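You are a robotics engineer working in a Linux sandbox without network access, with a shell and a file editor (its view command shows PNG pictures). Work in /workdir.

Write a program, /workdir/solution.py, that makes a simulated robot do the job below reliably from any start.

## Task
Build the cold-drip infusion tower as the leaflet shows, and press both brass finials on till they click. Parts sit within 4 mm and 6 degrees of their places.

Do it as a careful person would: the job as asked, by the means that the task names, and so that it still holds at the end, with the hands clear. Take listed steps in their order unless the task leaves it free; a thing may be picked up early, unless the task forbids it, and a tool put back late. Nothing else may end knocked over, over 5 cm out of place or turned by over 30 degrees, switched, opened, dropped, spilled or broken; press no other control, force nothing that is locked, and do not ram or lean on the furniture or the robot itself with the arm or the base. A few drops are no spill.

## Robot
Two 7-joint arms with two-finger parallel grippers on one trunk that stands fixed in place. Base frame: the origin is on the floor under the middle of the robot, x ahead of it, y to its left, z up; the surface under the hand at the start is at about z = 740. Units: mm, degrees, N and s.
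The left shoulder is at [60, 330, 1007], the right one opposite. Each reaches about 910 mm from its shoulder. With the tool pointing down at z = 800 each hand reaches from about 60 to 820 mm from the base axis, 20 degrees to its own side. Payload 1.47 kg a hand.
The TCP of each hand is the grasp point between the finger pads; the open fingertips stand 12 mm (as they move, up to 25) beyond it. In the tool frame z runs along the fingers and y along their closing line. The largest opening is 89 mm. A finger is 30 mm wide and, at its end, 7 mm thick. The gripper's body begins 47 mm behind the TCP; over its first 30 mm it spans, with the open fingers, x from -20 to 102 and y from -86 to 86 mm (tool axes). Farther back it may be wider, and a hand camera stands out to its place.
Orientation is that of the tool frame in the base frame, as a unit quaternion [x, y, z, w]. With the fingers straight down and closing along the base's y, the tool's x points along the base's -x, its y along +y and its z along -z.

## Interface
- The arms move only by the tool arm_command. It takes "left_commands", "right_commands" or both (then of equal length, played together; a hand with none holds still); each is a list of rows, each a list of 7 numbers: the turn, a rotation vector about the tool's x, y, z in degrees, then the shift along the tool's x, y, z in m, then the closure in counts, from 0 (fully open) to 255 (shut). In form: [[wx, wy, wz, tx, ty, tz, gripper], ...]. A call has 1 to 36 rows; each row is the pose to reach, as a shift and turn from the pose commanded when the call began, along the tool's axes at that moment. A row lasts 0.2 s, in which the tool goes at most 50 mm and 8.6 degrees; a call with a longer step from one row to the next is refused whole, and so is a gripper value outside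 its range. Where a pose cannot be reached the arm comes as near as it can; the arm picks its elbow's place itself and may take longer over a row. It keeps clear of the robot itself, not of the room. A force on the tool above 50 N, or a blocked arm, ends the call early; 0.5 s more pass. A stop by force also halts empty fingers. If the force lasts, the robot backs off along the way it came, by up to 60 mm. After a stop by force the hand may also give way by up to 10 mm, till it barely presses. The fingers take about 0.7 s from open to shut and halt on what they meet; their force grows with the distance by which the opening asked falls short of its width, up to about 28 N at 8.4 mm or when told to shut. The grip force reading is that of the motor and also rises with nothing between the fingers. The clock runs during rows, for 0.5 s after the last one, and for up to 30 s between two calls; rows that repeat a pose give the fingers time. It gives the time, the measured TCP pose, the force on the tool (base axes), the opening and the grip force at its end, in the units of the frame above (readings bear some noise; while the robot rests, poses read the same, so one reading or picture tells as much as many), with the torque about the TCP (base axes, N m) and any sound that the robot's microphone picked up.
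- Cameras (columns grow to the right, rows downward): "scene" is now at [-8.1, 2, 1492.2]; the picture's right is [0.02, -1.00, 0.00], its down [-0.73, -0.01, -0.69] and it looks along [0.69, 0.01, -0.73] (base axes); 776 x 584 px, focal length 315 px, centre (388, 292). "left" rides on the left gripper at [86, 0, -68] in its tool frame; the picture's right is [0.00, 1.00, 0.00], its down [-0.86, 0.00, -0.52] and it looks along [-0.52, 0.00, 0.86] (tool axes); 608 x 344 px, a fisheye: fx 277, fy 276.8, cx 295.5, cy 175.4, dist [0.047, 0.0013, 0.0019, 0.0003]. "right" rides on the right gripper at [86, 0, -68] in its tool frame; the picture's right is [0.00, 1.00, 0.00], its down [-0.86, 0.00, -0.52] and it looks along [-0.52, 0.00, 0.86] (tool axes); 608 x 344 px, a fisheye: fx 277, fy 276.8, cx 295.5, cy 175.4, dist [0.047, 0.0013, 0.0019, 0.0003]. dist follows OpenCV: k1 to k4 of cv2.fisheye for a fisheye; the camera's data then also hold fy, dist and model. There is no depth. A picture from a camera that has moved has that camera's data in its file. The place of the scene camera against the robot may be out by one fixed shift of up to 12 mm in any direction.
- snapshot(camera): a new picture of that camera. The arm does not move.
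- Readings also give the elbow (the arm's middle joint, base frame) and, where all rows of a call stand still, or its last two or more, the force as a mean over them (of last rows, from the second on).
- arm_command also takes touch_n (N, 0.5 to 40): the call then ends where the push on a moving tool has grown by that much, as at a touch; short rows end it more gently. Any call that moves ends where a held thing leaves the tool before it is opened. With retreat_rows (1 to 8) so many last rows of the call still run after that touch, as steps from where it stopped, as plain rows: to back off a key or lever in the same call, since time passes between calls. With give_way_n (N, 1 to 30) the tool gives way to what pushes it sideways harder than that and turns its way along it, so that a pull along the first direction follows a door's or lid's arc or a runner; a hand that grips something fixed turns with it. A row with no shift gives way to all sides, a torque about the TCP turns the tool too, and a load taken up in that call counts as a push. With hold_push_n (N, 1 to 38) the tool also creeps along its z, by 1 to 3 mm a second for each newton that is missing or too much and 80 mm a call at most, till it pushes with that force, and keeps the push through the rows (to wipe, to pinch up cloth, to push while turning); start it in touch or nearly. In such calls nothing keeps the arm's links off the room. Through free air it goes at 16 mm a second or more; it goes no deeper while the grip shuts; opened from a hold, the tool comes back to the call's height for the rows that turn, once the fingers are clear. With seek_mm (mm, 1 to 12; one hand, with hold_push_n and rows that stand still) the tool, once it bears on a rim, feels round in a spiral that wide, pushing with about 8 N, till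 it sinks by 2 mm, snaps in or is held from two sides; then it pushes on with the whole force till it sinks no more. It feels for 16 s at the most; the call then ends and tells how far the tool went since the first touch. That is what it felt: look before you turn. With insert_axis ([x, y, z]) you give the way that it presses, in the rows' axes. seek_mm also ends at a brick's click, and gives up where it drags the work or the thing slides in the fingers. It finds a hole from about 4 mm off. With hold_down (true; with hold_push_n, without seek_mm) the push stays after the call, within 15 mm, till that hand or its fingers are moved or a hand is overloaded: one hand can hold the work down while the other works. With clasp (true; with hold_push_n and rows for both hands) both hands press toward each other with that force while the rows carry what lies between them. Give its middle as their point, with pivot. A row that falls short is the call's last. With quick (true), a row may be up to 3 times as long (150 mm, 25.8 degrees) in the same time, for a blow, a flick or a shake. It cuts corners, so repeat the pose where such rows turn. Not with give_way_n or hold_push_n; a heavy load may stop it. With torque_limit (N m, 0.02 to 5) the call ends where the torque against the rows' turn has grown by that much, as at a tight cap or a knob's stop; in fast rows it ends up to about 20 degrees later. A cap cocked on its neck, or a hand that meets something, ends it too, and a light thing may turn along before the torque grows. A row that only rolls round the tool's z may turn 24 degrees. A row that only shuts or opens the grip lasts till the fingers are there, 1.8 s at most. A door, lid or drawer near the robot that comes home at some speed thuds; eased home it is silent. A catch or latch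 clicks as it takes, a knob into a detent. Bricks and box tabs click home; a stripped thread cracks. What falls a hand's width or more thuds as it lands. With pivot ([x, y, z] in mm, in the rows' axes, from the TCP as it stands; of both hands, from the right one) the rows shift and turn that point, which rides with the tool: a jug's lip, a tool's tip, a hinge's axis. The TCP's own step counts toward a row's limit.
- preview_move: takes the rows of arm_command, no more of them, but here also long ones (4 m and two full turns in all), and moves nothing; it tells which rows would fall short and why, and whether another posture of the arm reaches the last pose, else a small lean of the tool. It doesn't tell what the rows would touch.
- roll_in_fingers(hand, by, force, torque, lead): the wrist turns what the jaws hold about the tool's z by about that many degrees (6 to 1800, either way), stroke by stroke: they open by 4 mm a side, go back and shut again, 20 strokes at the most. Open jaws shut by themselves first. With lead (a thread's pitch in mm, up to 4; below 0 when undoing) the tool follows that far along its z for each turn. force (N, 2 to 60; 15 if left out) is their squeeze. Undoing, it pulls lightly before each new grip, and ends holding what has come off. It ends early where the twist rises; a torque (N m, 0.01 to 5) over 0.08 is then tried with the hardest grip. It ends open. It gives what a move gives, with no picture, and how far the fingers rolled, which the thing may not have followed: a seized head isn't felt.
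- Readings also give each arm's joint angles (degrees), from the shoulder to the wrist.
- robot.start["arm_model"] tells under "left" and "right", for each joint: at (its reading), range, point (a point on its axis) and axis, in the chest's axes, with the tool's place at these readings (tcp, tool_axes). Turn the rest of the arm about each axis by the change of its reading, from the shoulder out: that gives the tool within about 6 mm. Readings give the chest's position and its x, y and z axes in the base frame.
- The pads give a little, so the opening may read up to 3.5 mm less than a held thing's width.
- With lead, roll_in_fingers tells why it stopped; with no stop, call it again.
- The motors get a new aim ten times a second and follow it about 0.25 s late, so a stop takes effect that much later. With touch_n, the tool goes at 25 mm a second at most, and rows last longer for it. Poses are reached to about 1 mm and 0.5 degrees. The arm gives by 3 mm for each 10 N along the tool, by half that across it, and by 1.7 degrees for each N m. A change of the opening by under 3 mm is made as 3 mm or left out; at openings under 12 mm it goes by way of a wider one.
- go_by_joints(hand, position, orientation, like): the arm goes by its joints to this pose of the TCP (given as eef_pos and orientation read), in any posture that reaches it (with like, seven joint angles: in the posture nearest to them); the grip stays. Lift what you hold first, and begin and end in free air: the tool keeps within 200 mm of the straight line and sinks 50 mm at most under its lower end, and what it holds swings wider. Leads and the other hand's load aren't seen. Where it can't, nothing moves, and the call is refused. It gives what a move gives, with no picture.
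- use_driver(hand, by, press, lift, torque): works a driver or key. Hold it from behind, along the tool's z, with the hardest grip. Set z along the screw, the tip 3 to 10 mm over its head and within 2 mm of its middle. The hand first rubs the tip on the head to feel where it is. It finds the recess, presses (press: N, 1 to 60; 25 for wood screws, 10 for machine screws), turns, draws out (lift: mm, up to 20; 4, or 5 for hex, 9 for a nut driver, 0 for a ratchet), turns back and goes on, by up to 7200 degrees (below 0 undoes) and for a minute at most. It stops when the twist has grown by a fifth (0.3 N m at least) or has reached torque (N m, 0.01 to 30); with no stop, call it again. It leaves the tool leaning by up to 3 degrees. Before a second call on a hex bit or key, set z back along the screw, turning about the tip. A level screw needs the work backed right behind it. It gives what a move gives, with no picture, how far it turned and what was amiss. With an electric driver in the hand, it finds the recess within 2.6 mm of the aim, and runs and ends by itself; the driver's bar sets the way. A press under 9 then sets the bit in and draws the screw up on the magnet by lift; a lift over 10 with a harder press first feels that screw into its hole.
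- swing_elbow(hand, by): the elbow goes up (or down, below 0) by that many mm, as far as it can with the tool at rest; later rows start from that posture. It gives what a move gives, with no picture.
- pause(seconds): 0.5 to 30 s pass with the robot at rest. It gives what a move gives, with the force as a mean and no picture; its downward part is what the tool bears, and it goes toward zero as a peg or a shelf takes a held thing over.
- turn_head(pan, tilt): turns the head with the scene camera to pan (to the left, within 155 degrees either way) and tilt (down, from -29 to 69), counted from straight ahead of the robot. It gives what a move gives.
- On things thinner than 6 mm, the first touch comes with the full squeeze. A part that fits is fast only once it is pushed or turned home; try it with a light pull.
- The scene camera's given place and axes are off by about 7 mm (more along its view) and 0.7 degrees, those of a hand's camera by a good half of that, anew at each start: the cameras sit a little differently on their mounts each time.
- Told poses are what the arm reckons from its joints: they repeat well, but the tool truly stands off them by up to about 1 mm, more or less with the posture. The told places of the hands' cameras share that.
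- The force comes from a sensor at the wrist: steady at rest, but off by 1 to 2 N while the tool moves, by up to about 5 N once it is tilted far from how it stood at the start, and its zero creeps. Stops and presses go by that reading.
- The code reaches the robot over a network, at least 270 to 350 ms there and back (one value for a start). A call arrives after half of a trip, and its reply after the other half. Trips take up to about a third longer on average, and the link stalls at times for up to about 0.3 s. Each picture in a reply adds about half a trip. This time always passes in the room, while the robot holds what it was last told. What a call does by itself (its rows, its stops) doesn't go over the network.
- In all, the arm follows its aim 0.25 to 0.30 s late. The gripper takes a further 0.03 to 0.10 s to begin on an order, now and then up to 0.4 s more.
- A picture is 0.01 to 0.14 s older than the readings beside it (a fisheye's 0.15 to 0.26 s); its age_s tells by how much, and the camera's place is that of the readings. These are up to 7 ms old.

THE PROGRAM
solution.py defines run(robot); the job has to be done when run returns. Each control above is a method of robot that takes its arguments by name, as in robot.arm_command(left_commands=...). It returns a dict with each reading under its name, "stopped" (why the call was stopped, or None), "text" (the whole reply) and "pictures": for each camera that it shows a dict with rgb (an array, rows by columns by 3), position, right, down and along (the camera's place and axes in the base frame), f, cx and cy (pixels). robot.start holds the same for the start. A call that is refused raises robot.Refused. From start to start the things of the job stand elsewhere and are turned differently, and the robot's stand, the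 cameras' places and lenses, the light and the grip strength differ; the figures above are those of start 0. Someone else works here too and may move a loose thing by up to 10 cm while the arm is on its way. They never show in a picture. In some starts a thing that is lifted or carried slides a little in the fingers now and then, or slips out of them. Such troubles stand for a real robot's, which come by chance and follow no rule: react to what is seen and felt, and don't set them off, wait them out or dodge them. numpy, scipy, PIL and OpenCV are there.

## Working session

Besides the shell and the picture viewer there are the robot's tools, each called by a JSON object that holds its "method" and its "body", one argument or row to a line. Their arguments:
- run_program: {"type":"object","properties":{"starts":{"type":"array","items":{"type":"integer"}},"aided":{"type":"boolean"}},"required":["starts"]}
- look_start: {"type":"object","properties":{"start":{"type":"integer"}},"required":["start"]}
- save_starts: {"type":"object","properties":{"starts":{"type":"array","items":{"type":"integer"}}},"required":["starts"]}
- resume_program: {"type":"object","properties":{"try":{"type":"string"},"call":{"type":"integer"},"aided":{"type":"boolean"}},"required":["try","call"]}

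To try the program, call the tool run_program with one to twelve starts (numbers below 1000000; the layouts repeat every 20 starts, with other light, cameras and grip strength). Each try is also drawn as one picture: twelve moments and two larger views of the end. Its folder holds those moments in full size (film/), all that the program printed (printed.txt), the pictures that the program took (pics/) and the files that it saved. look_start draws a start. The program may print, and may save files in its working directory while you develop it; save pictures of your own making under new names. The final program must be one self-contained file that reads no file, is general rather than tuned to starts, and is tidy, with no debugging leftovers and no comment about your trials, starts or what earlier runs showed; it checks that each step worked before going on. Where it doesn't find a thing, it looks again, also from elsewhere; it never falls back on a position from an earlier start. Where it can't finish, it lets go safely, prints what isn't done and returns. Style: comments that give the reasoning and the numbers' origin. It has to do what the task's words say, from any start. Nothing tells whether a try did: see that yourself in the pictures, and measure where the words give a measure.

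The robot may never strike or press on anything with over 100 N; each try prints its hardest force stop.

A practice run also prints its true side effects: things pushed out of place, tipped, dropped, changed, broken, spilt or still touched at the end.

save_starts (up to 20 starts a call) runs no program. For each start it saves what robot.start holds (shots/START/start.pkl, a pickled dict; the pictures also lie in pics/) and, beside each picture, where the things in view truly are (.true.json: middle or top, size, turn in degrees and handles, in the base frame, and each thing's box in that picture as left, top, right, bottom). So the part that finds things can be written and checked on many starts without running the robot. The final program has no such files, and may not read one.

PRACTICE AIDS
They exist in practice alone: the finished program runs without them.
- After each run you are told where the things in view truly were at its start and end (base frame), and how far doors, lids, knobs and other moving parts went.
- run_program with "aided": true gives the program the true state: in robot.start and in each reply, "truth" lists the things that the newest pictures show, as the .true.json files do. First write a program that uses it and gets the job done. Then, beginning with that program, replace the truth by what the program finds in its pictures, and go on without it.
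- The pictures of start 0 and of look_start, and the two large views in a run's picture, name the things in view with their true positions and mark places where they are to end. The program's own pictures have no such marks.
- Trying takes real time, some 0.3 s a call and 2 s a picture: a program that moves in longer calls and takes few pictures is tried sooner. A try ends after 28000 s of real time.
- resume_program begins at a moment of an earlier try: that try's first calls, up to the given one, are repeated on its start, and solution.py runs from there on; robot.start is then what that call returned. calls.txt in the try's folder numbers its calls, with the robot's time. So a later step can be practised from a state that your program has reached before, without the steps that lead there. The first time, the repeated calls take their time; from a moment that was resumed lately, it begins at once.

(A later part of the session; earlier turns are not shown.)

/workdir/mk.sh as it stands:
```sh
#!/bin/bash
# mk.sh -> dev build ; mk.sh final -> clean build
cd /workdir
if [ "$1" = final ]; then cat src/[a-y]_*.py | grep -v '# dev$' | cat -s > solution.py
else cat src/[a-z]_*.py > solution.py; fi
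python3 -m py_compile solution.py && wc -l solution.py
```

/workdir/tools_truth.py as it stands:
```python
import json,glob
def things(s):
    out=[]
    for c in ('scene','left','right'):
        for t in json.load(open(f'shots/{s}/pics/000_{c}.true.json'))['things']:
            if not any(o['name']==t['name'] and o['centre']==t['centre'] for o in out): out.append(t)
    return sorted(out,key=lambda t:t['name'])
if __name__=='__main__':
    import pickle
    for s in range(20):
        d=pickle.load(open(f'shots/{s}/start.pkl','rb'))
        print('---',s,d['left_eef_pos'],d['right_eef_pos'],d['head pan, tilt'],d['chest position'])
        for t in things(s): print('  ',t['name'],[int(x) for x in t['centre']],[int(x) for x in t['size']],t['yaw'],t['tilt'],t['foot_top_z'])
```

```bash
cd /workdir && cat src/f_plan.py; cat dev.py moves.py t9.py
```

```text
# ------------------------------------------------------------------ planning

ROOMY = 25.0  # clearance that a move through free air should have, and beyond which none is measured
BACK_OFF = 60.0  # how far behind a grasp, along the fingers, the hand stops to look


class Room:
    """All that one arm must keep clear of."""

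    def __init__(self, arm, other, posture, points, wall):
        self.arm, self.wall, self.tree = arm, wall, cKDTree(points)
        self.other = self.bulk(other, posture)

    @staticmethod
    def bulk(arm, joints):
        """Centres and radii of the spheres of an arm's links, with a few for its whole hand."""
        centres, radii = arm.link_spheres(joints)
        hand = apply(arm.forward(joints)[0], np.array([[0, 0, -20.0], [40, 0, -90], [0, 0, -170]]))
        return np.concatenate([centres, hand], 1), np.append(radii, [70, 85, 60])

    def gaps(self, centres, radii):
        """The least gap between each set of spheres and the things, or the wall."""
        gaps = np.minimum(self.wall - centres[..., 1] - radii, ROOMY)
        for group in (radii < 12, radii >= 12):
            if group.any():
                far = self.tree.query(centres[:, group], distance_upper_bound=radii[group].max() + ROOMY)[0]
                gaps[:, group] = np.minimum(gaps[:, group], far - radii[group])
        return gaps.min(1)

    def hand_gaps(self, poses, spheres):
        """Clearance at each tool pose. Only fingers may come close to the table."""
        centres, radii = apply(poses, spheres[:, :3]), spheres[:, 3]
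        return np.minimum(self.gaps(centres, radii), (centres[..., 2] - radii - TABLE)[:, radii >= 12].min(1))

    def arm_gaps(self, joints):
        """Clearance of the links at each posture. The robot wants 30 mm more between its arms."""
        centres, radii = self.bulk(self.arm, joints)
        apart = norm(centres[:, :, None] - self.other[0]) - radii[:, None] - self.other[1] - 30
        centres, radii = self.arm.link_spheres(joints)
        return np.min([self.gaps(centres, radii), apart.min((1, 2)), (centres[..., 2] - radii - TABLE).min(1)], axis=0)

    def route(self, goal, spheres):
        """Postures that lead to the goal posture, with these spheres riding on the tool."""
        arm = self.arm
        ends = np.array([arm.joints, goal])
        poses = arm.forward(ends)[0]

        def gaps(joints):
            tools = arm.forward(joints)[0]
            lowest = (apply(tools, spheres[:, :3])[..., 2] - spheres[:, 3]).min(1) - TABLE
            return np.min([self.hand_gaps(tools, spheres), self.arm_gaps(joints), lowest], axis=0), tools[:, :3, 3]

        def shortfall(a, b):
            joints = np.linspace(a, b, int(abs(a - b).max() / 1.5) + 3)
            found, points = gaps(joints)
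            # The ends may be tight, but the way has to open out from them.
            wanted = np.min(end_gaps - 2 + 0.2 * norm(points[:, None] - poses[:, :3, 3]), axis=1)
            # go_by_joints looks for another way if the tool would bow out or dip too far.
            bow = norm(np.cross(points - points[0], unit(points[-1] - points[0]))).max() - 170
            dip = points[[0, -1], 2].min() - points[:, 2].min() - 35
            return max(np.max(np.minimum(wanted, ROOMY - 5) - found), bow, dip, 0)

        # Stops on the way: each end and the middle, raised and drawn in towards the shoulder.
        end_gaps, stops = gaps(ends)[0], [[], [], []]
        for near, joints in zip(stops, [ends[0], ends.mean(0), ends[1]]):
            pose = arm.forward(joints)[0][0]
            inward = unit((arm.pivots[0] - pose[:3, 3]) * [1, 1, 0])
            moves = [(40, 0), (90, 0), (160, 0), (30, 70), (110, 90), (220, 60), (320, 80)]
            near += list(arm.solve(np.array([shift(up * Z + back * inward) @ pose for up, back in moves]), joints)[0])
        ways = [(), *[(stop,) for near in stops for stop in near], *itertools.product(stops[0], stops[2])]
        ways += [(a, stops[1][k], b) for a, b in itertools.product(stops[0][1::2], stops[2][1::2]) for k in (2, 5)]
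        known, best = {}, (np.inf, None)
        for way in sorted(ways, key=lambda way: np.sum(abs(np.diff([ends[0], *way, goal], axis=0)).max(1) + 30)):
            worst = 0
            for leg in itertools.pairwise([ends[0], *way, goal]):
                key = np.array(leg).tobytes()
                if key not in known:
                    known[key] = shortfall(*leg)
                worst = max(worst, known[key])
                if worst >= best[0]:
                    break
            best = min(best, (worst, [*way, goal]), key=lambda pair: pair[0])
            if worst == 0:
                break
        print("    route", arm.name, len(best[1]), "short", round(best[0], 1), "ends", end_gaps) if best[0] or len(best[1]) > 1 else 0  # dev
        if best[0] > 10:
            raise Trouble(f"the {arm.name} arm has no clear way")
        return best[1]


class Hold:
    """How a kind of part is held.

    The pads close on `width` at `height` above its foot, `depth` from the fingertips,
    and the fingers stay above `ledge`, where it is wider or sits in something.
    """

    def __init__(self, width, height, depth, ledge):
        self.width, self.height, self.depth, self.ledge = width, height, depth, ledge
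        self.approach, self.release = min(width + 20, 89), min(width + 9, 89)

    def grasp(self, pose, yaw, tilt):
        """The tool's pose in the part's own frame, for a part that rests at `pose`."""
        tip = fingertip(self.width)
        grasp = tool_pose(self.height * Z, yaw, tilt) @ shift((self.depth - tip) * Z)
        corners = apply(grasp, np.array([[15, 0, tip], [-15, 0, tip]]))
        grasp = shift(max(self.ledge - corners[:, 2].min(), 0) * Z) @ grasp
        corners = apply(pose @ grasp, np.array([[15, 0, tip], [-15, 0, tip]]))
        return shift(max(TABLE + 2.5 - corners[:, 2].min(), 0) * pose[2, :3]) @ grasp


HOLDS = {
    FLASK: Hold(56, 24, 12, 10), LONG_POST: Hold(22, 131, 18, 30), SHORT_POST: Hold(22, 62, 18, 20),
    SHELF: Hold(76, 6, 4, 2.5), CHAMBER: Hold(52, 88, 10, 78), FILTER: Hold(14, 83, 6, 77),
    FINIAL: Hold(22.5, 22, 10, 3), RESERVOIR: Hold(51, 72, 14, 55), LID: Hold(19, 23, 9, 14)}


def grasp_angles(thing):
    """The (yaw, tilt) pairs, in the part's own frame, that are worth trying."""
    if thing.shape.flat:
        # Across the ring, no farther round than keeps the fingers off the shelf's arms.
        return [(end + yaw, tilt) for end in (0, 180) for yaw in (0, 15, -15, 30, -30) for tilt in (0, 15, 30, -15, -30)]
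    if thing.lean < 20:
        return [(yaw, tilt) for yaw in range(0, 360, 15) for tilt in (0, 10, 20, 30, 42, -15, -30)]
    # A part that lies is taken with the jaws closing level and the hand leaning 60 degrees at most.
    down = np.degrees(np.arctan2(-thing.pose[2, 1], -thing.pose[2, 0]))
    return [(down + 90 - 90 * side, side * tilt) for side in (1, -1) for tilt in range(0, 181, 5)
            if abs(tilt - thing.lean) < 61]


def strain(joints):
    """A cost for postures near the planning bounds, where corrections have little play."""
    margin = np.delete(np.minimum(joints - Arm.LOW, Arm.HIGH - joints), 2, axis=-1)
    return np.sum(np.maximum(20 - margin, 0), axis=-1)


def rate_moves(room, chains, width):
    """First postures and costs for chains of tool poses that are joined by straight moves.

    The cost is infinite for a chain that is out of reach or would touch something.
    """
    arm, spheres = room.arm, hand_spheres(width)
    joints, fine = arm.solve(chains[:, 0])
    postures, gaps = [joints], np.full(len(chains), ROOMY)
    for before, after in itertools.pairwise(np.swapaxes(chains, 0, 1)):
        joints = postures[-1].copy()
        if fine.any():
            joints[fine], reached = arm.solve(after[fine], joints[fine])
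            fine[fine] = reached & (abs(joints - postures[-1])[fine].max(1) < 35)
        for share in (0, 0.25, 0.5, 0.75, 1) if fine.any() else ():
            gaps[fine] = np.minimum(gaps[fine], room.hand_gaps(before[fine] + share * (after - before)[fine], spheres))
        postures.append(joints)
    for joints in postures if fine.any() else ():
        gaps[fine] = np.minimum(gaps[fine], room.arm_gaps(joints[fine]) - 5)
    cost = strain(np.array(postures)).max(0) + 300 / np.maximum(gaps, 2) + 200 * np.maximum(2 - gaps, 0)
    cost += 0.1 * abs(postures[0][:, [4, 6]]).sum(1)
    cost += sum(80 * (abs(postures[0] - doubt).max(1) < 20) for doubt in arm.doubts)
    return postures[0], np.where(fine & (gaps > 0), cost, np.inf)

import pickle,sys,time,glob,json,os
exec(''.join(open(f).read() for f in sorted(glob.glob('src/[a-y]_*.py'))))
dev_err=dev_text=dev_tip=dev_checkpoint=lambda *a:''; _DEV={'n':0}
from geo import save,plane
np.set_printoptions(precision=2,suppress=True,linewidth=200)
NAMES={'tower base':BASE,'ring shelf':SHELF,'long post':LONG_POST,'short post':SHORT_POST,'brass finial':FINIAL,'catch flask':FLASK,'infusion chamber':CHAMBER,'drip reservoir':RESERVOIR,'steel filter':FILTER,'wooden lid':LID}
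def tthing(t):
    sh=NAMES[t['name']]; R=turn(t['yaw']*Z)
    if t['tilt']>30: R=upright_along(np.array([np.sin(np.radians(t['tilt']))*np.cos(np.radians(t['yaw']-90)),np.sin(np.radians(t['tilt']))*np.sin(np.radians(t['yaw']-90)),np.cos(np.radians(t['tilt']))]))
    T=shift(t['centre'])@R@shift(-sh.centre)
    if t['tilt']<3: T[2,3]=t['foot_top_z'][0]
    return Thing(sh,T)
def truth(s):
    from tools_truth import things
    return [tthing(t) for t in things(s%20) if t['name'] in NAMES]
def loadrun(d,cams=None):
    st,calls=pickle.load(open(d+'/log.pkl','rb')); cams=cams or {h:Camera() for h in SIDE}; last=dict(st); V=[]; files=iter(sorted(glob.glob(d+'/pics/*.png'))[-max(1,sum(n=='snapshot' for n,_,_ in calls)):])
    for i,(n,kw,o) in enumerate(calls):
        if isinstance(o,str): continue
        if n!='snapshot': last=o; continue
        h=kw['camera']; f=next(files)
        if h=='scene': continue
        p=dict(o['pictures'][h]); p['rgb']=cv2.imread(f)[...,::-1].copy()
        T=shift(last[h+'_eef_pos']); T[:3,:3]=Rotation.from_quat(last[h+'_orientation']).as_matrix()
        v=View(p,cams[h],T,last[h+'_width']); v.hand=h; v.n=i+1; v.truth=o.get('truth'); V.append(v)
    return V,cams
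def oldview(f,cam,width=89):
    h,p=list(pickle.load(open(f,'rb'))['pictures'].items())[0]
    C=shift(p['position']); C[:3,:3]=np.column_stack([p['right'],p['down'],p['along']])
    M=shift([86.5,0,-68]); M[:3,:3]=np.column_stack([[0,1,0],[-.8558,0,-.5173],[-.5173,0,.8558]])
    v=View(p,cam,C@inverse(M),width); v.hand=h; return v
def draw(v,things,k=1,crop=None,others=(),gamma=.75):
    im=(255*(v.picture['rgb']/255.)**gamma).astype('u1'); x0=y0=0
    if crop:
        c=v.project(things[0].centre[None])[0]; r=crop if crop>1 else int(things[0].shape.size*290/norm(things[0].centre-v.eye))+6
        x0,y0=int(c[0])-r,int(c[1])-r; im=cv2.warpAffine(im,np.array([[1.,0,-x0],[0,1,-y0]]),(2*r,2*r))
        if k>20: k=k/(2*r)
    im=cv2.resize(im,None,fx=k,fy=k,interpolation=cv2.INTER_CUBIC)
    if not crop:
        for c in cv2.findContours(v.clear,cv2.RETR_LIST,cv2.CHAIN_APPROX_SIMPLE)[0]: cv2.polylines(im,[(c*k).astype('i4')],True,(0,0,255))
    for t in things:
        p,tn=v.model_edges(t,[o for o in [*things,*others] if o is not t])
        if not len(p): continue
        P=apply(t.pose,p); w=v.find_edges(P,tn@t.pose[:3,:3].T,1)[2]
        for u,ww in zip((v.project(P)-[x0,y0]+.5)*k-.5,w): cv2.circle(im,tuple(int(round(a)) for a in u),1 if k>2.5 else 0,(0,255,0) if ww>.4 else (255,0,255),-1)
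    return im
def calrun(d):
    """views of a run with calibrated cameras"""
    V,cams=loadrun(d); f=d+'/cal.pkl'
    if os.path.exists(f):
        for h,(c,k) in pickle.load(open(f,'rb')).items(): cams[h].correction=c; cams[h].cast=k
        return V,cams
    own={h:[v for v in V[:14] if v.hand==h] for h in SIDE}
    for o in own.values(): learn_cast(o)
    base=search(BASE,Volume(V[:14]),[],3)[0][1]
    for o in own.values(): fit(base,o,[0,0,5,10,10,0],reach=6,calibrate=True)
    pickle.dump({h:(c.correction,c.cast) for h,c in cams.items()},open(f,'wb'))
    return V,cams
def vtruth(v,shape=None):
    return [tthing(t) for t in v.truth if t['name'] in NAMES and shape in (None,NAMES[t['name']])]
def sheet(ims,cols,name='v/a.png'):
    h=max(i.shape[0] for i in ims); w=max(i.shape[1] for i in ims)
    ims=[cv2.copyMakeBorder(i,0,h-i.shape[0],0,w-i.shape[1],0) for i in ims]
    ims+= [ims[0]*0]*(-len(ims)%cols)
    cv2.imwrite(name,np.vstack([np.hstack(ims[i:i+cols]) for i in range(0,len(ims),cols)])[...,::-1])
import pickle,sys,numpy as np
for d in sys.argv[1:]:
    st,calls=pickle.load(open(d+'/log.pkl','rb')); print('==',d)
    known={}
    for t in st.get('truth') or []: known.setdefault(t['name'],[]).append(t)
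    last=st
    for i,(n,kw,o) in enumerate(calls):
        if isinstance(o,str): print(i+1,o); continue
        if n!='snapshot': last=o
        ev=[l for l in o['text'].split('\n') if l.startswith('heard') or 'left the tool' in l or 'limit' in l]
        if ev: print(i+1,n,ev,[np.round(last[h+'_eef_pos']) for h in ('left','right')])
        for t in o.get('truth') or []:
            L=known.setdefault(t['name'],[]); c=np.array(t['centre'])
            hand=min(np.linalg.norm(c-last[h+'_eef_pos']) for h in ('left','right'))
            if not L or min(np.linalg.norm(c-k['centre']) for k in L)>2.5:
                if hand>90 and i>30: print('  ',i+1,t['name'],t['centre'],t['tilt'],t['yaw'],'hand',round(hand))
                L.append(t)
exec(open('dev.py').read())
# offline planning test on all layouts from the truth
class Fake:
    def __init__(s,n): s.start=pickle.load(open(f'shots/{n}/start.pkl','rb'))
from tools_truth import things as TH
for n in (map(int,sys.argv[1:]) if len(sys.argv)>1 else range(20)):
    b=Builder(Fake(n)); S=b.scene; TT=truth(n); S.seats[0].part=[t for t in TT if t.shape is BASE][0]; S.loose=[t for t in TT if t.shape is not BASE]; S.wall=max(494,max(t.skin[:,1].max() for t in TT)+50); t0=time.time(); out=[]
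    C=[]
    for t in TH(n):
        if t['name']=='infusion tower leaflet':
            g=np.mgrid[-210:211:10,-140:141:10].reshape(2,-1).T; C.append(apply(shift(t['centre'])@turn(t['yaw']*Z),np.column_stack([g[:,0],g[:,1]*.42,g[:,1]*.95])))
    if C: S.clutter=np.vstack(C)
    for seat in S.seats[1:]:
        parts=[p for p in S.loose if p.shape is seat.shape]
        if not parts: out.append('?'); p=Thing(seat.shape)
        else:
            c,an,po,p,a=b.best_pick(seat,parts); out.append(f'{a.name[0]}{c:.0f}/{an[1]}')
            if c>300:
                t1=time.time(); d,sp=b.find_spot(seat,p); out.append(f'[spot {d:.0f} {time.time()-t1:.0f}s]')
            S.loose.remove(p)
        p.pose=seat.pose; seat.part=p
    print(n,round(time.time()-t0),' '.join(out))
```

```bash
cd /workdir && rm -f resume.txt; ./mk.sh
```

```text
1635 solution.py
```

{"method": "run_program", "body": {
  "starts": [20,34,21,37],
  "aided": true
}}

```text
start 20: the program ran to its end; ended at 480 s after 236 calls; force stops 0; side effects: tw finial0 is still touched; picture: runs/019_start20/film.png
truly, at the start (base frame, mm): tower base middle [564.0, -40.0, 753.0], turned -88.0 degrees; long post middle [679.0, 235.0, 832.0], turned -83.0 degrees; short post middle [690.0, 136.0, 801.0], turned -83.0 degrees; ring shelf middle [425.0, 235.0, 746.0], turned -80.0 degrees; long post middle [684.0, 186.0, 832.0], turned -83.0 degrees; short post middle [696.0, 86.0, 801.0], turned -83.0 degrees; ring shelf middle [568.0, 363.0, 746.0], turned -77.0 degrees; infusion chamber middle [685.0, -231.0, 808.0], turned -91.0 degrees; steel filter middle [581.0, -188.0, 783.0], turned -160.0 degrees; drip reservoir middle [706.0, -7.0, 784.0], turned -15.0 degrees; wooden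 lid middle [560.0, -276.0, 753.0], turned 81.0 degrees; catch flask middle [453.0, -246.0, 773.0], turned -146.0 degrees; brass finial middle [406.0, -27.0, 751.0], turned -162.0 degrees; brass finial middle [559.0, 135.0, 751.0], turned 170.0 degrees; glassware holder middle [684.0, -276.0, 757.0], turned -91.0 degrees; post holder middle [687.0, 161.0, 753.0], turned -83.0 degrees
truly, at the end (base frame, mm): tower base middle [564.0, -40.0, 753.0], turned -88.0 degrees; long post middle [562.0, 24.0, 832.0], turned -52.0 degrees; short post middle [566.0, -104.0, 947.0], turned -96.0 degrees; ring shelf middle [564.0, -40.0, 894.0], turned -88.0 degrees; long post middle [566.0, -104.0, 832.0], turned -112.0 degrees; short post middle [562.0, 24.0, 947.0], turned -37.0 degrees; ring shelf middle [564.0, -41.0, 978.0], turned 92.0 degrees; infusion chamber middle [564.0, -39.0, 876.0], turned -73.0 degrees; steel filter middle [565.0, -39.0, 889.0], turned -158.0 degrees; drip reservoir middle [706.0, -7.0, 784.0], turned -15.0 degrees; wooden lid middle [560.0, -276.0, 753.0], turned 81.0 degrees; catch flask middle [565.0, -40.0, 790.0], turned -100.0 degrees; brass finial middle [310.0, -330.0, 1121.0], turned 91.0 degrees; brass finial middle [559.0, 135.0, 751.0], turned 170.0 degrees; anise extract bottle middle [458.0, -550.0, 784.0], turned -96.0 degrees
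Trouble: the finial does not go into its place.
Trouble: the finial can't be brought to its place as it is held.
Trouble: the finial can't be brought to its place as it is held.
Trouble: the finial can't be brought to its place as it is held.
Trouble: the finial can't be brought to its place as it is held.
Trouble: the finial can't be brought to its place as it is held.
Trouble: the finial can't be brought to its place as it is held.
Trouble: the finial can't be brought to its place as it is held.
Trouble: the finial can't be brought to its place as it is held.
Trouble: the finial can't be brought to its place as it is held.
Trouble: the finial can't be brought to its place as it is held.
Trouble: the finial can't be brought to its place as it is held.
Trouble: the finial can't be brought to its place as it is held.
Not done: finial, finial, drip reservoir, wooden lid.
calls 236 cpu 78

start 34: the program ran to its end; ended at 438 s after 193 calls; force stops 0; side effects: tw finial1 is still touched; picture: runs/019_start34/film.png
truly, at the start (base frame, mm): tower base middle [528.0, 6.0, 753.0], turned -74.0 degrees; long post middle [691.0, 292.0, 832.0], turned -91.0 degrees; short post middle [689.0, 192.0, 801.0], turned -91.0 degrees; ring shelf middle [417.0, 250.0, 746.0], turned -151.0 degrees; long post middle [690.0, 242.0, 832.0], turned -91.0 degrees; short post middle [688.0, 142.0, 801.0], turned -91.0 degrees; ring shelf middle [576.0, 264.0, 746.0], turned -89.0 degrees; infusion chamber middle [707.0, -159.0, 808.0], turned -106.0 degrees; steel filter middle [604.0, -384.0, 783.0], turned -73.0 degrees; drip reservoir middle [488.0, -175.0, 784.0], turned -54.0 degrees; wooden lid middle [402.0, -273.0, 753.0], turned 115.0 degrees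; catch flask middle [484.0, -416.0, 773.0], turned -110.0 degrees; brass finial middle [406.0, -131.0, 751.0], turned -108.0 degrees; brass finial middle [573.0, -251.0, 751.0], turned 3.0 degrees; post holder middle [689.0, 217.0, 753.0], turned -91.0 degrees
truly, at the end (base frame, mm): tower base middle [528.0, 6.0, 753.0], turned -74.0 degrees; long post middle [546.0, -56.0, 833.0], turned -136.0 degrees; short post middle [510.0, 66.0, 948.0], turned -45.0 degrees; ring shelf middle [528.0, 6.0, 978.0], turned 106.0 degrees; long post middle [510.0, 67.0, 833.0], turned -45.0 degrees; short post middle [546.0, -55.0, 948.0], turned -165.0 degrees; ring shelf middle [528.0, 6.0, 894.0], turned -74.0 degrees; infusion chamber middle [528.0, 6.0, 876.0], turned -92.0 degrees; steel filter middle [528.0, 6.0, 889.0], turned -43.0 degrees; drip reservoir middle [488.0, -175.0, 784.0], turned -54.0 degrees; wooden lid middle [402.0, -273.0, 753.0], turned 115.0 degrees; catch flask middle [528.0, 5.0, 790.0], turned -89.0 degrees; brass finial middle [406.0, -131.0, 751.0], turned -108.0 degrees; brass finial middle [315.0, -330.0, 1118.0], turned 90.0 degrees; anise extract bottle middle [458.0, -550.0, 784.0], turned -96.0 degrees
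Trouble: the ring shelf does not show where it stood.
Trouble: the finial can't be brought to its place as it is held.
Trouble: the finial can't be brought to its place as it is held.
Trouble: the finial can't be brought to its place as it is held.
Trouble: the finial can't be brought to its place as it is held.
Trouble: the finial can't be brought to its place as it is held.
Trouble: the finial can't be brought to its place as it is held.
Trouble: the finial can't be brought to its place as it is held.
Trouble: the finial can't be brought to its place as it is held.
Trouble: the finial can't be brought to its place as it is held.
Trouble: the finial can't be brought to its place as it is held.
Trouble: the finial can't be brought to its place as it is held.
Trouble: the finial can't be brought to its place as it is held.
Not done: finial, finial, drip reservoir, wooden lid.
calls 193 cpu 72

start 21: the program ran to its end; ended at 436 s after 198 calls; force stops 0; side effects: tw finial0 is still touched; picture: runs/019_start21/film.png
truly, at the start (base frame, mm): tower base middle [577.0, -6.0, 753.0], turned -85.0 degrees; long post middle [678.0, 357.0, 832.0], turned -91.0 degrees; short post middle [676.0, 257.0, 801.0], turned -91.0 degrees; ring shelf middle [420.0, 287.0, 746.0], turned 93.0 degrees; long post middle [677.0, 307.0, 832.0], turned -91.0 degrees; short post middle [675.0, 207.0, 801.0], turned -91.0 degrees; ring shelf middle [559.0, 216.0, 746.0], turned -96.0 degrees; infusion chamber middle [653.0, -179.0, 808.0], turned -128.0 degrees; steel filter middle [374.0, 117.0, 783.0], turned -6.0 degrees; drip reservoir middle [778.0, -306.0, 785.0], turned -159.0 degrees; wooden lid middle [427.0, -2.0, 753.0], turned -67.0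 degrees; catch flask middle [441.0, -284.0, 773.0], turned 145.0 degrees; brass finial middle [443.0, 110.0, 751.0], turned 0.0 degrees; brass finial middle [682.0, 36.0, 751.0], turned 19.0 degrees; post holder middle [677.0, 282.0, 753.0], turned -91.0 degrees; glassware holder middle [626.0, -215.0, 757.0], turned -128.0 degrees
truly, at the end (base frame, mm): tower base middle [577.0, -6.0, 753.0], turned -85.0 degrees; long post middle [582.0, -70.0, 833.0], turned -131.0 degrees; short post middle [582.0, -70.0, 947.0], turned -115.0 degrees; ring shelf middle [577.0, -7.0, 978.0], turned 95.0 degrees; long post middle [571.0, 57.0, 833.0], turned -41.0 degrees; short post middle [571.0, 57.0, 948.0], turned -41.0 degrees; ring shelf middle [577.0, -6.0, 894.0], turned -85.0 degrees; infusion chamber middle [578.0, -6.0, 876.0], turned -108.0 degrees; steel filter middle [578.0, -6.0, 889.0], turned -31.0 degrees; drip reservoir middle [778.0, -306.0, 785.0], turned -159.0 degrees; wooden lid middle [427.0, -2.0, 753.0], turned -67.0 degrees; catch flask middle [577.0, -6.0, 790.0], turned 150.0 degrees; brass finial middle [309.0, 329.0, 1123.0], turned 90.0 degrees; brass finial middle [682.0, 36.0, 751.0], turned 19.0 degrees; anise extract bottle middle [458.0, -500.0, 784.0], turned -96.0 degrees
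Trouble: the finial can't be brought to its place as it is held.
Trouble: the finial can't be brought to its place as it is held.
Trouble: the finial can't be brought to its place as it is held.
Trouble: the finial can't be brought to its place as it is held.
Trouble: the finial can't be brought to its place as it is held.
Trouble: the finial can't be brought to its place as it is held.
Trouble: the finial can't be brought to its place as it is held.
Trouble: the finial can't be brought to its place as it is held.
Trouble: the finial can't be brought to its place as it is held.
Trouble: the finial can't be brought to its place as it is held.
Trouble: the finial can't be brought to its place as it is held.
Trouble: the finial can't be brought to its place as it is held.
Trouble: the finial can't be brought to its place as it is held.
Not done: finial, finial, drip reservoir, wooden lid.
calls 198 cpu 71

start 37: the program ran to its end; ended at 496 s after 238 calls; force stops 0; side effects: tw finial1 is still touched; picture: runs/019_start37/film.png
truly, at the start (base frame, mm): tower base middle [688.0, -57.0, 753.0], turned -56.0 degrees; long post middle [760.0, 251.0, 832.0], turned -96.0 degrees; short post middle [750.0, 151.0, 801.0], turned -96.0 degrees; ring shelf middle [445.0, 207.0, 746.0], turned -90.0 degrees; long post middle [755.0, 201.0, 832.0], turned -96.0 degrees; short post middle [745.0, 101.0, 801.0], turned -96.0 degrees; ring shelf middle [607.0, 168.0, 746.0], turned 42.0 degrees; infusion chamber middle [735.0, -278.0, 808.0], turned -83.0 degrees; steel filter middle [458.0, 32.0, 783.0], turned -51.0 degrees; drip reservoir middle [517.0, -68.0, 785.0], turned -115.0 degrees; wooden lid middle [558.0, -432.0, 753.0], turned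 -72.0 degrees; catch flask middle [527.0, -312.0, 773.0], turned -135.0 degrees; brass finial middle [445.0, 95.0, 751.0], turned -38.0 degrees; brass finial middle [455.0, -309.0, 751.0], turned 176.0 degrees
truly, at the end (base frame, mm): tower base middle [688.0, -57.0, 753.0], turned -56.0 degrees; long post middle [724.0, -110.0, 833.0], turned -150.0 degrees; short post middle [653.0, -4.0, 947.0], turned -47.0 degrees; ring shelf middle [688.0, -56.0, 894.0], turned -56.0 degrees; long post middle [653.0, -3.0, 832.0], turned -61.0 degrees; short post middle [724.0, -110.0, 947.0], turned -77.0 degrees; ring shelf middle [689.0, -57.0, 978.0], turned -56.0 degrees; infusion chamber middle [689.0, -56.0, 876.0], turned -64.0 degrees; steel filter middle [689.0, -56.0, 889.0], turned -63.0 degrees; drip reservoir middle [517.0, -68.0, 785.0], turned -115.0 degrees; wooden lid middle [558.0, -432.0, 753.0], turned -72.0 degrees; catch flask middle [688.0, -57.0, 790.0], turned -117.0 degrees; brass finial middle [445.0, 95.0, 751.0], turned -38.0 degrees; brass finial middle [316.0, -330.0, 1117.0], turned 90.0 degrees
Trouble: the finial does not go into its place.
Trouble: the finial can't be brought to its place as it is held.
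Trouble: the finial can't be brought to its place as it is held.
Trouble: the finial can't be brought to its place as it is held.
Trouble: the finial can't be brought to its place as it is held.
Trouble: the finial can't be brought to its place as it is held.
Trouble: the finial can't be brought to its place as it is held.
Trouble: the finial can't be brought to its place as it is held.
Trouble: the finial can't be brought to its place as it is held.
Trouble: the finial can't be brought to its place as it is held.
Trouble: the finial can't be brought to its place as it is held.
Trouble: the finial can't be brought to its place as it is held.
Trouble: the finial can't be brought to its place as it is held.
Not done: finial, finial, drip reservoir, wooden lid.
calls 238 cpu 78
```

```bash
cd /workdir && cut -c1-230 runs/019_start20/dev.txt | head -230
```

```text
  survey ring shelf [0.76, 0.74, 0.08] [True] err[-0.2  0.3 -0. ] lean 0.0/0 dyaw -0.5
  survey ring shelf [0.74, 0.08, 0.08] [True] err[0.3 0.1 0. ] lean 0.0/0 dyaw 0.3
  survey long post [0.54, 0.53, 0.13] [True] err[-0.3  0.4  0.5] lean 0.2/0
  survey long post [0.53, 0.13, 0.12] [True] err[ 0.4 -0.1  0.5] lean 0.2/0
  survey short post [0.45, 0.44, 0.11] [True] err[-0.2  0.6  0.5] lean 0.2/0
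  survey short post [0.44, 0.11, 0.09] [True] err[-0.1  0.3  0.5] lean 0.1/0
  survey wooden lid [0.52, 0.24, 0.2] [True] err[ 1.  -0.8  0.7] lean 0.1/0
  survey finial [0.43, 0.43, 0.42] [True] err[-0.9  0.2  0.1] lean 89.0/89
  survey finial [0.37, 0.37, 0.36] [True] err[0.2 0.1 0.2] lean 88.9/89
  survey steel filter [0.35, 0.07, 0.07] [True] err[ 0.5 -0.7  0. ] lean 0.3/0
  survey infusion chamber [0.3, 0.11, 0.09] [True] err[ 1.4 -0.   0. ] lean 0.3/0
  survey drip reservoir [0.23, 0.09, 0.07] [True] err[-0.2  0.1  0.7] lean 0.1/0
  survey catch flask [0.18, 0.08, 0.07] [True] err[ 0.4 -0.7 -0.1] lean 0.1/0
PICK catch flask right 84.0 [0 0] [  2.  -0.  10. 142.  -0.  38.  12.] call 30
   look 0.43 moved [0.9 0.3 0. ] False err[ 1.3 -0.4 -0.1] lean 1.0/0
   near 0.36 moved [-1.2  0.6  0. ] err[ 0.1  0.2 -0.1] lean 0.8/0 False
   grip 55.6 [ 0.1 -0.6  0.5  1.9  0.4 -0.7]
PLACE 61.0 315 [ 20.  27.  10. 106.  -6.  48. -13.] call 37
   held 0.51 [ 0.2 -1.1  0.   2.1  1.  -1.8] before err[-0.2 -0.7  0.4] lean 0.2/1 after err[2.1 0.3 2.2] lean 1.0/1
   base 0.67 err[1.4 0.2 0. ] lean 0.0/0 dyaw -0.1
   on base 0.67 err[1.4 0.2 0. ] lean 0.0/0 dyaw -0.1
   over (0, 0) [-0.6  1.7  1. ] 
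   down 2.9 True [-0.5 -0.4  0. ] 55.6 []
   set 0.51 [-0.6 -0.4 -0.  -0.3 -0.4  0.7] err[ 0.5 -0.3  0.6] lean 0.7/0
PICK long post left 37.0 [300   0] [  2.  33.  10.  76.  -6.  72. -48.] call 44
   look 0.8 moved [ 0.6 -0.6 -0. ] False err[ 0.3 -0.2  0.5] lean 0.3/0
   near 0.8 moved [ 0.2 -0.2 -0. ] err[ 0.5 -0.4  0.5] lean 0.2/0 False
   grip 21.6 [ 0.3  0.  -0.1  0.3 -0.  -1.2]
PLACE 16.0 300 [23. 19. 10. 99. -4. 62.  6.] call 52
    route left 2 short 0 ends [22.9 21. ]
   held 0.82 [-0.5  0.2  0.   0.  -0.3 -0.1] before err[ 1.4 -0.4 -0.5] lean 0.1/1 after err[ 1.5 -0.6 -0.4] lean 0.7/1
   base 0.78 err[ 0.4 -0.   0. ] lean 0.0/0 dyaw -0.2
   on base 0.78 err[ 0.4 -0.   0. ] lean 0.0/0 dyaw -0.2
   over (0, 0) [ 0.6  0.7 -0.4] 
   down -0.0 True [0.3 0.4 0.4] 21.6 []
   set 0.86 [ 0.3 -0.1 -0.   0.1  0.5 -0.3] err[ 0.3 -0.1  0.2] lean 0.3/0
PICK long post left 34.0 [345   0] [ 6. 36. 10. 70. -6. 75.  1.] call 60
    route left 2 short 0 ends [20.2 19.7]
   look 0.84 moved [ 0.7 -0.4  0. ] False err[ 1.1 -0.5  0.5] lean 0.1/0
   near 0.83 moved [ 0.1  0.3 -0. ] err[ 1.2 -0.1  0.5] lean 0.1/0 False
   grip 21.6 [ 0.1  0.3 -0.2  0.9 -0.1  0.5]
PLACE 16.0 240 [34. 36. 10. 74. -6. 70.  1.] call 68
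    route left 3 short 0 ends [22.3 11.9]
   held 0.83 [-0.3  0.1 -0.   0.  -0.1  0.1] before err[ 0.4 -0.4 -0.5] lean 0.2/0 after err[ 0.4 -0.6 -0.6] lean 0.4/0
   base 0.83 err[ 0.3 -0.8  0. ] lean 0.0/0 dyaw -0.5
   on base 0.83 err[ 0.3 -0.8  0. ] lean 0.0/0 dyaw -0.5
   over (0, 0) [-0.4 -0.2 -0.1] 
   down -0.1 True [0.2 0.1 0.5] 21.6 []
   set 0.84 [-0.4  0.3 -0.  -0.1 -1.3 -1.4] err[ 0.8 -0.4 -0.9] lean 0.5/0
PICK ring shelf right 46.0 [-30   0] [51. 50. 10. 68. -9. 63. -8.] call 77
    route right 2 short 0 ends [25.  17.8]
   look 0.71 moved [ 1.7 -0.1  0. ] False err[1.5 0.2 0. ] lean 0.0/0 dyaw -0.4
   near 0.43 moved [ 0.  -0.2  0. ] err[ 1.5 -0.1  0. ] lean 0.0/0 dyaw -0.6 False
   grip 75.1 [ 0.1  0.1  0.1 -0.4  0.  -0.8]
PLACE 18.0 0 [ 19.  17.  10.  97.  -3.  66. -31.] call 86
    route right 2 short 0 ends [ 5.7 21. ]
   held 0.71 [ 0.2 -0.5 -0.5  0.7  1.3 -1.1] before err[ 0.1 -0.1  0.2] lean 0.1/0 dyaw -0.6 after err[ 1.6 -0.1  1.3] lean 0.5/0 dyaw -0.1
   base 0.63 err[1.2 0.2 0. ] lean 0.0/0 dyaw -0.1
   on long post 0.61 err[0.9 0.4 0.5] lean 0.3/0
   on long post 0.88 err[ 1.4 -0.8  0.5] lean 0.2/0
   over (0, 0) [ 0.1 -1.6  0.1] 
   down 1.0 True [-1.1  0.1  0.6] 75.1 []
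   set 0.67 [0.6 0.5 0.8 0.4 0.2 0.4] err[1.2 0.3 0.4] lean 0.8/0 dyaw 0.7
PICK infusion chamber right 57.0 [15  0] [ 2. 35. 10. 77. -6. 69. -3.] call 94
   look 0.55 moved [-0.6 -0.3  0. ] False err[ 0.9 -0.3  0. ] lean 0.4/0
   near 0.49 moved [-0.1  0.   0. ] err[ 0.8 -0.3  0. ] lean 0.5/0 False
   grip 51.6 [-0.  -0.1  0.1 -0.3  1.4 -0.2]
PLACE 41.0 285 [21. 15. 10. 89. -3. 76. -0.] call 101
    route right 2 short 0 ends [25. 21.]
   held 0.67 [ 0.2  0.3 -0.   0.3  1.6 -1.7] before err[ 0.8  0.5 -0.3] lean 0.1/1 after err[ 2.1 -0.4  1.4] lean 0.5/1
   base 0.64 err[ 0.8 -0.3  0. ] lean 0.0/0 dyaw -0.5
   on ring shelf 0.66 err[ 1.4 -0.4  0. ] lean 0.0/0 dyaw 0.4
   over (0, 0) [ 0.  -0.6  0.3] 
   down 1.9 True [-0.5  0.4  0.4] 51.6 []
   set 0.56 [ 0.2  0.1 -0.1  0.8 -0.3  0.9] err[ 1.9 -0.4  0.9] lean 0.3/0
PICK steel filter right 99.0 [30 10] [  4.   9.  10. 120.   2.  42. -18.] call 109
    route right 2 short 0 ends [25. 25.]
   look 0.74 moved [ 0.6 -0.2  0. ] False err[ 1.2 -0.9  0. ] lean 0.3/0
   near 0.79 moved [-0.4 -0.1  0. ] err[ 0.8 -1.   0. ] lean 0.4/0 False
   grip 13.7 [-0.5  0.4 -0.1  1.2 -0.4 -0.3]
PLACE 63.0 270 [20.  6. 10. 99. -1. 65. -2.] call 117
    route right 2 short 0 ends [25. 21.]
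   held 0.8 [ 0.8 -0.   0.1  1.1  0.6 -1.3] before err[ 1.1 -1.1 -0.1] lean 0.1/1 after err[ 1.8 -0.7  1.4] lean 0.7/1
   base 0.62 err[ 0.5 -0.3  0. ] lean 0.0/0 dyaw -0.4
   on infusion chamber 0.7 err[ 1.3 -0.7 -0. ] lean 0.3/0
   over (0, 0) [-0.   1.9  0.3] 
   down 1.1 True [-0.9  0.1  0.4] 13.7 []
   set 0.56 [ 0.2  0.4  0.  -0.5  0.1  0.1] err[ 0.6 -0.8  0.1] lean 0.4/0
PICK short post left 38.0 [285   0] [ 15.  49.  10.  59.  -8.  73. -51.] call 125
   look 0.59 moved [ 0.4 -0.9 -0. ] False err[ 0.2 -0.3  0.5] lean 0.5/0
   near 0.58 moved [ 0.8 -0.3 -0. ] err[ 0.9 -0.6  0.5] lean 0.2/0 False
   grip 21.6 [-0.5 -0.1  0.   0.3  0.7  0.7]
PLACE 16.0 315 [23. 16. 10. 90. -3. 74.  6.] call 133
    route left 2 short 0 ends [13.7 25. ]
   held 0.81 [ 1.1  0.3 -0.  -1.3 -0.2  0.6] before err[ 2.1 -1.2  0.6] lean 0.1/1 after err[ 1.2 -0.2 -0. ] lean 1.2/1
   base 0.67 err[-0.5 -0.1  0. ] lean 0.0/0 dyaw -0.1
   on ring shelf 0.64 err[ 0.4 -0.1 -0. ] lean 0.0/0 dyaw 0.1
   over (0, 0) [-0.7  0.1 -0.7] 
   down -0.8 True [0.  0.2 0.8] 21.6 []
   set 0.71 [ 0.1 -0.1 -0.   0.2  0.  -1.1] err[ 0.2 -0.1 -0.6] lean 0.2/0
PICK short post left 134.0 [330  10] [  8.  32.  10.  90.  -4.  49. -12.] call 141
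    route left 2 short 0 ends [19.1 20. ]
   look 0.73 moved [ 1.  -0.2 -0. ] False err[0.9 0.1 0.5] lean 1.0/0
   near 0.65 moved [0.7 0.1 0. ] err[1.5 0.2 0.5] lean 0.1/0 False
   grip 21.6 [ 0.7 -0.8  0.1  0.3  0.4 -0.1]
PLACE 15.0 255 [33. 25. 10. 80. -4. 66.  0.] call 149
    route left 2 short 0 ends [ 9.1 16.6]
   held 0.73 [-1.   0.1 -0.2 -0.7 -0.5  1.1] before err[ 0.9 -0.3  1. ] lean 0.2/1 after err[ 0.7  0.2 -0.2] lean 0.9/1
   base 0.79 err[0.4 0.  0. ] lean 0.0/0 dyaw -0.4
   on ring shelf 0.53 err[ 0.9 -0.  -0. ] lean 0.0/0 dyaw 0.0
   over (0, 0) [-0.6  0.1  0.4] 
   down -1.1 True [-0.4  0.2  1. ] 21.6 []
   set 0.67 [ 0.  -0.2 -0.  -0.6  0.1 -0.5] err[ 1.1  0.2 -1. ] lean 0.2/0
PICK ring shelf left 65.0 [-15  15] [ -6.  20.  10. 118. -26.  46. 110.] call 157
    route left 2 short 0 ends [25. 25.]
   look 0.76 moved [-0.1  1.2  0. ] False err[0.2 1.3 0. ] lean 0.0/0 dyaw 0.1
   near 0.67 moved [-0.1  0.5  0. ] err[0.1 1.8 0. ] lean 0.0/0 dyaw 0.1 False
   grip 75.1 [-0.4 -0.4  0.2  0.4 -0.2 -0.5]
PLACE 24.0 180 [ 21.  25.  10.  74.  10.  77. -76.] call 166
    route left 2 short 0 ends [17.3 21. ]
   held 0.67 [-0.  -0.1 -0.4 -1.   0.3 -0.3] before err[-0.3 -1.8 -0.1] lean 0.3/0 dyaw -0.3 after err[-0.3 -0.7 -0.1] lean 0.1/0 dyaw 0.0
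   base 0.86 err[0.  0.2 0. ] lean 0.0/0 dyaw -0.5
   on short post 0.72 err[-0.1  0.3 -0.5] lean 0.4/0
   on short post 0.7 err[ 0.3 -0.3 -0.5] lean 0.7/0
   over (0, 0) [-0.5  0.5 -0.8] 
   down -0.3 True [-0.3  0.1  0.9] 75.1 []
   set 0.78 [-1.4 -0.5 -0.2 -0.6 -0.3 -0.7] err[-1.  -1.4 -0.7] lean 1.5/0 dyaw -0.4
PICK finial right 114.0 [ 0. 80.] [ 36.  14.  10. 124. -14.  48. -52.] call 174
   look 0.84 moved [1.7 1.  0.1] False err[1.9 1.1 0.3] lean 88.4/89
   near 0.72 moved [-0.5  1.   0.8] err[1.3 2.1 1.1] lean 88.6/89 False
   grip 22.8 [ 0.   0.2  0.4 -1.3  0.2 -0.2]
PLACE 63.0 30 [   2.   48.   10.   64.   65.  105. -115.] call 182
    route right 2 short 0 ends [25. 25.]
   held 0.76 [ 0.  26.3  0.   2.   1.5 -1.5] before err[ 0.8 -0.7  1.8] lean 0.2/1 after err[1.3 1.3 4.6] lean 26.1/1
   base 0.49 err[-0.9 -0.1  0. ] lean 0.0/0 dyaw 0.0
   on ring shelf 0.47 err[ 1.   0.1 -0. ] lean 0.0/0 dyaw -0.4
PLACE 72.0 15 [   5.   23.   10.   87.   51.   79. -107.] call 185
   held 0.74 [-0.   0.1 -0.  -0.8 -0.3  0.4] before err[1.5 3.1 3.8] lean 0.1/26 after err[1.3 2.9 3. ] lean 0.2/26
   base 0.28 err[ 2.7 -0.1  0. ] lean 0.0/0 dyaw -0.5
   on ring shelf 0.47 err[0.3 0.6 0. ] lean 0.0/0 dyaw -0.3
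   over (0, 0) [-0.4  0.3  1.2] 
   down 15.3 True [-1.   1.2 -0.1] 22.8 []
   held 0.91 [-0.  -0.3 -0.   0.3  0.2 -0. ] before err[0.6 2.7 2.7] lean 0.3/27 after err[0.8 2.9 3. ] lean 0.5/27
   short 15.5
PLACE 66.0 15 [   5.   23.   10.   87.   51.   79. -107.] call 191
   held 0.78 [-0.   0.  -0.  -0.3  0.3 -0.3] before err[1.  3.2 3.4] lean 0.1/26 after err[1.4 2.9 3.4] lean 0.2/26
   base 0.24 err[1.2 0.9 0. ] lean 0.0/0 dyaw -0.5
   on ring shelf 0.44 err[0.9 0.6 0. ] lean 0.0/0 dyaw -0.4
   over (0, 0) [ 0.4 -0.9  1.1] 
   down 15.6 True [-0.6  1.4  1. ] 22.8 []
   held 0.89 [-0.   0.3 -0.   0.6 -0.2  0.4] before err[1.8 2.6 3.1] lean 0.4/26 after err[1.4 3.2 3.3] lean 0.5/26
   short 15.8
PLACE 69.0 15 [   5.   23.   10.   87.   51.   79. -107.] call 197
   held 0.72 [ 0.1 12.3  0.1  2.9  0.5 -4.8] before err[0.2 2.9 3.8] lean 0.3/26 after err[1.  2.1 9.1] lean 12.5/26
   base 0.14 err[0.2 1.5 0. ] lean 0.0/0 dyaw -0.5
   on ring shelf 0.53 err[0.4 0.3 0. ] lean 0.0/0 dyaw -0.9
PLACE 164.0 15 [  9.  21.  10.  86.  39.  75. -99.] call 199
   held 0.73 [ 0.   0.  -0.   0.9 -0.1  0.1] before err[1.6 3.3 8. ] lean 0.2/39 after err[1.2 4.  8.5] lean 0.2/39
   base 0.75 err[0.5 0.5 0. ] lean 0.0/0 dyaw -0.7
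   on ring shelf 0.61 err[2.2 0.4 0. ] lean 0.0/0 dyaw 0.4
   over (2, 0) [-0.6 -0.  -0.4] 
   down 11.0 True [-1.  -0.2  0.3] 22.8 []
   held 0.69 [-0.   0.  -0.   0.5  0.3 -0.9] before err[0.3 4.2 8.5] lean 0.2/40 after err[0.7 4.1 9.5] lean 0.2/40
   short 12.0
PLACE 387.0 15 [   9.   22.   10.   84.   39.   77. -100.] call 205
   held 0.8 [-0.   0.  -0.   0.   0.1 -0.8] before err[ 0.5  4.6 10.1] lean 0.2/40 after err[ 0.7  4.1 10.8] lean 0.2/40
   base 0.77 err[ 0.5 -0.   0. ] lean 0.0/0 dyaw -0.5
   on ring shelf 0.62 err[1.9 0.9 0. ] lean 0.0/0 dyaw 1.0
   over (-2, 0) [ 0.1 -0.3  0.9] 
   down 12.0 True [-0.6  0.6  0.4] 22.8 []
   held 0.7 [ 0.   0.  -0.   0.2  0.1  0.4] before err[ 1.1  4.  10.5] lean 0.0/40 after err[ 1.   4.5 10.3] lean 0.0/40
   short 11.8
PLACE 477.0 15 [   9.   22.   10.   84.   39.   77. -100.] call 211
   held 0.71 [-0.   0.   0.  -0.   0.2 -0.5] before err[0.4 4.3 9.9] lean 0.0/41 after err[ 0.7  4.  10.3] lean 0.0/41
   base 0.76 err[0.5 0.4 0. ] lean 0.0/0 dyaw -0.4
   on ring shelf 0.65 err[1.9 0.5 0. ] lean 0.0/0 dyaw 0.8
   over (0, 2) [ 0.2 -0.6  0.5] 
   down 12.8 True [-0.1  0.2  0.4] 22.8 []
   held 0.7 [ 0.   0.  -0.   0.2 -0.4  0.3] before err[ 1.7  3.9 10.3] lean 0.3/41 after err[ 1.2  4.1 10.2] lean 0.3/41
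   short 12.7
PLACE 492.0 15 [   9.   22.   10.   84.   39.   77. -100.] call 217
   held 0.74 [-0.   0.   0.  -0.5  0.1 -0.3] before err[ 0.6  5.  10.8] lean 0.1/42 after err[ 0.9  4.5 10.7] lean 0.1/42
   base 0.74 err[0.7 0.3 0. ] lean 0.0/0 dyaw -0.3
   on ring shelf 0.61 err[1.8 0.9 0. ] lean 0.0/0 dyaw 1.0
   over (0, -2) [ 0.4 -0.  -0.3] 
   down 11.6 True [-0.7  0.   0. ] 22.8 []
   held 0.77 [ 0.  -0.  -0.   0.4 -0.2  0.3] before err[ 0.7  4.6 10.2] lean 0.1/44 after err[ 0.4  5.  10.2] lean 0.1/44
   short 11.7
PLACE 494.0 15 [   9.   22.   10.   84.   39.   77. -100.] call 223
   held 0.73 [-0.   0.   0.  -0.3  0.2 -0.5] before err[ 0.6  5.2 10.5] lean 0.1/44 after err[ 0.9  4.8 10.7] lean 0.1/44
   base 0.74 err[0.8 0.2 0. ] lean 0.0/0 dyaw -0.3
   on ring shelf 0.62 err[1.8 1.1 0. ] lean 0.0/0 dyaw 0.8
   over (3.5, 0) [-0.3 -0.2 -0.2] 
   down 12.0 True [-1.   0.2 -0.1] 22.8 []
   held 0.77 [ 0.  -0.   0.  -0.4 -0.2  0.6] before err[ 1.1  4.2 10.4] lean 0.4/49 after err[0.9 4.2 9.7] lean 0.4/49
   short 11.2
PLACE 451.0 15 [   9.   22.   10.   84.   39.   77. -100.] call 229
   held 0.74 [-0.   0.  -0.   0.2  0.1 -1.2] before err[0.3 5.1 8.8] lean 0.2/49 after err[0.5 4.5 9.9] lean 0.2/49
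   base 0.71 err[0.7 0.1 0. ] lean 0.0/0 dyaw -0.4
   on ring shelf 0.62 err[1.6 0.7 0. ] lean 0.0/0 dyaw 0.8
   over (-3.5, 0) [ 1.  -0.4 -0.3] 
   down 10.8 True [-0.6  0.1  0.2] 22.8 []
   held 0.76 [ 0.  -0.  -0.   0.3 -0.2  1.1] before err[ 1.3  3.6 10.4] lean 0.4/49 after err[0.8 4.4 9.8] lean 0.4/49
   short 10.3
Trouble: the finial does not go into its place.
PLACE inf 0 [ 47.  32.  10. 106. -40.  81. -29.] call 235
Trouble: the finial can't be brought to its place as it is held.
PLACE inf 0 [ 47.  32.  10. 106. -40.  81. -29.] call 235
Trouble: the finial can't be brought to its place as it is held.
PLACE inf 0 [ 47.  32.  10. 106. -40.  81. -29.] call 235
Trouble: the finial can't be brought to its place as it is held.
PLACE inf 0 [ 47.  32.  10. 106. -40.  81. -29.] call 235
Trouble: the finial can't be brought to its place as it is held.
PLACE inf 0 [ 47.  32.  10. 106. -40.  81. -29.] call 235
Trouble: the finial can't be brought to its place as it is held.
PLACE inf 0 [ 47.  32.  10. 106. -40.  81. -29.] call 235
Trouble: the finial can't be brought to its place as it is held.
PLACE inf 0 [ 47.  32.  10. 106. -40.  81. -29.] call 235
Trouble: the finial can't be brought to its place as it is held.
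PLACE inf 0 [ 47.  32.  10. 106. -40.  81. -29.] call 235
Trouble: the finial can't be brought to its place as it is held.
PLACE inf 0 [ 47.  32.  10. 106. -40.  81. -29.] call 235
Trouble: the finial can't be brought to its place as it is held.
PLACE inf 0 [ 47.  32.  10. 106. -40.  81. -29.] call 235
Trouble: the finial can't be brought to its place as it is held.
PLACE inf 0 [ 47.  32.  10. 106. -40.  81. -29.] call 235
Trouble: the finial can't be brought to its place as it is held.
PLACE inf 0 [ 47.  32.  10. 106. -40.  81. -29.] call 235
Trouble: the finial can't be brought to its place as it is held.
Not done: finial, finial, drip reservoir, wooden lid.
```

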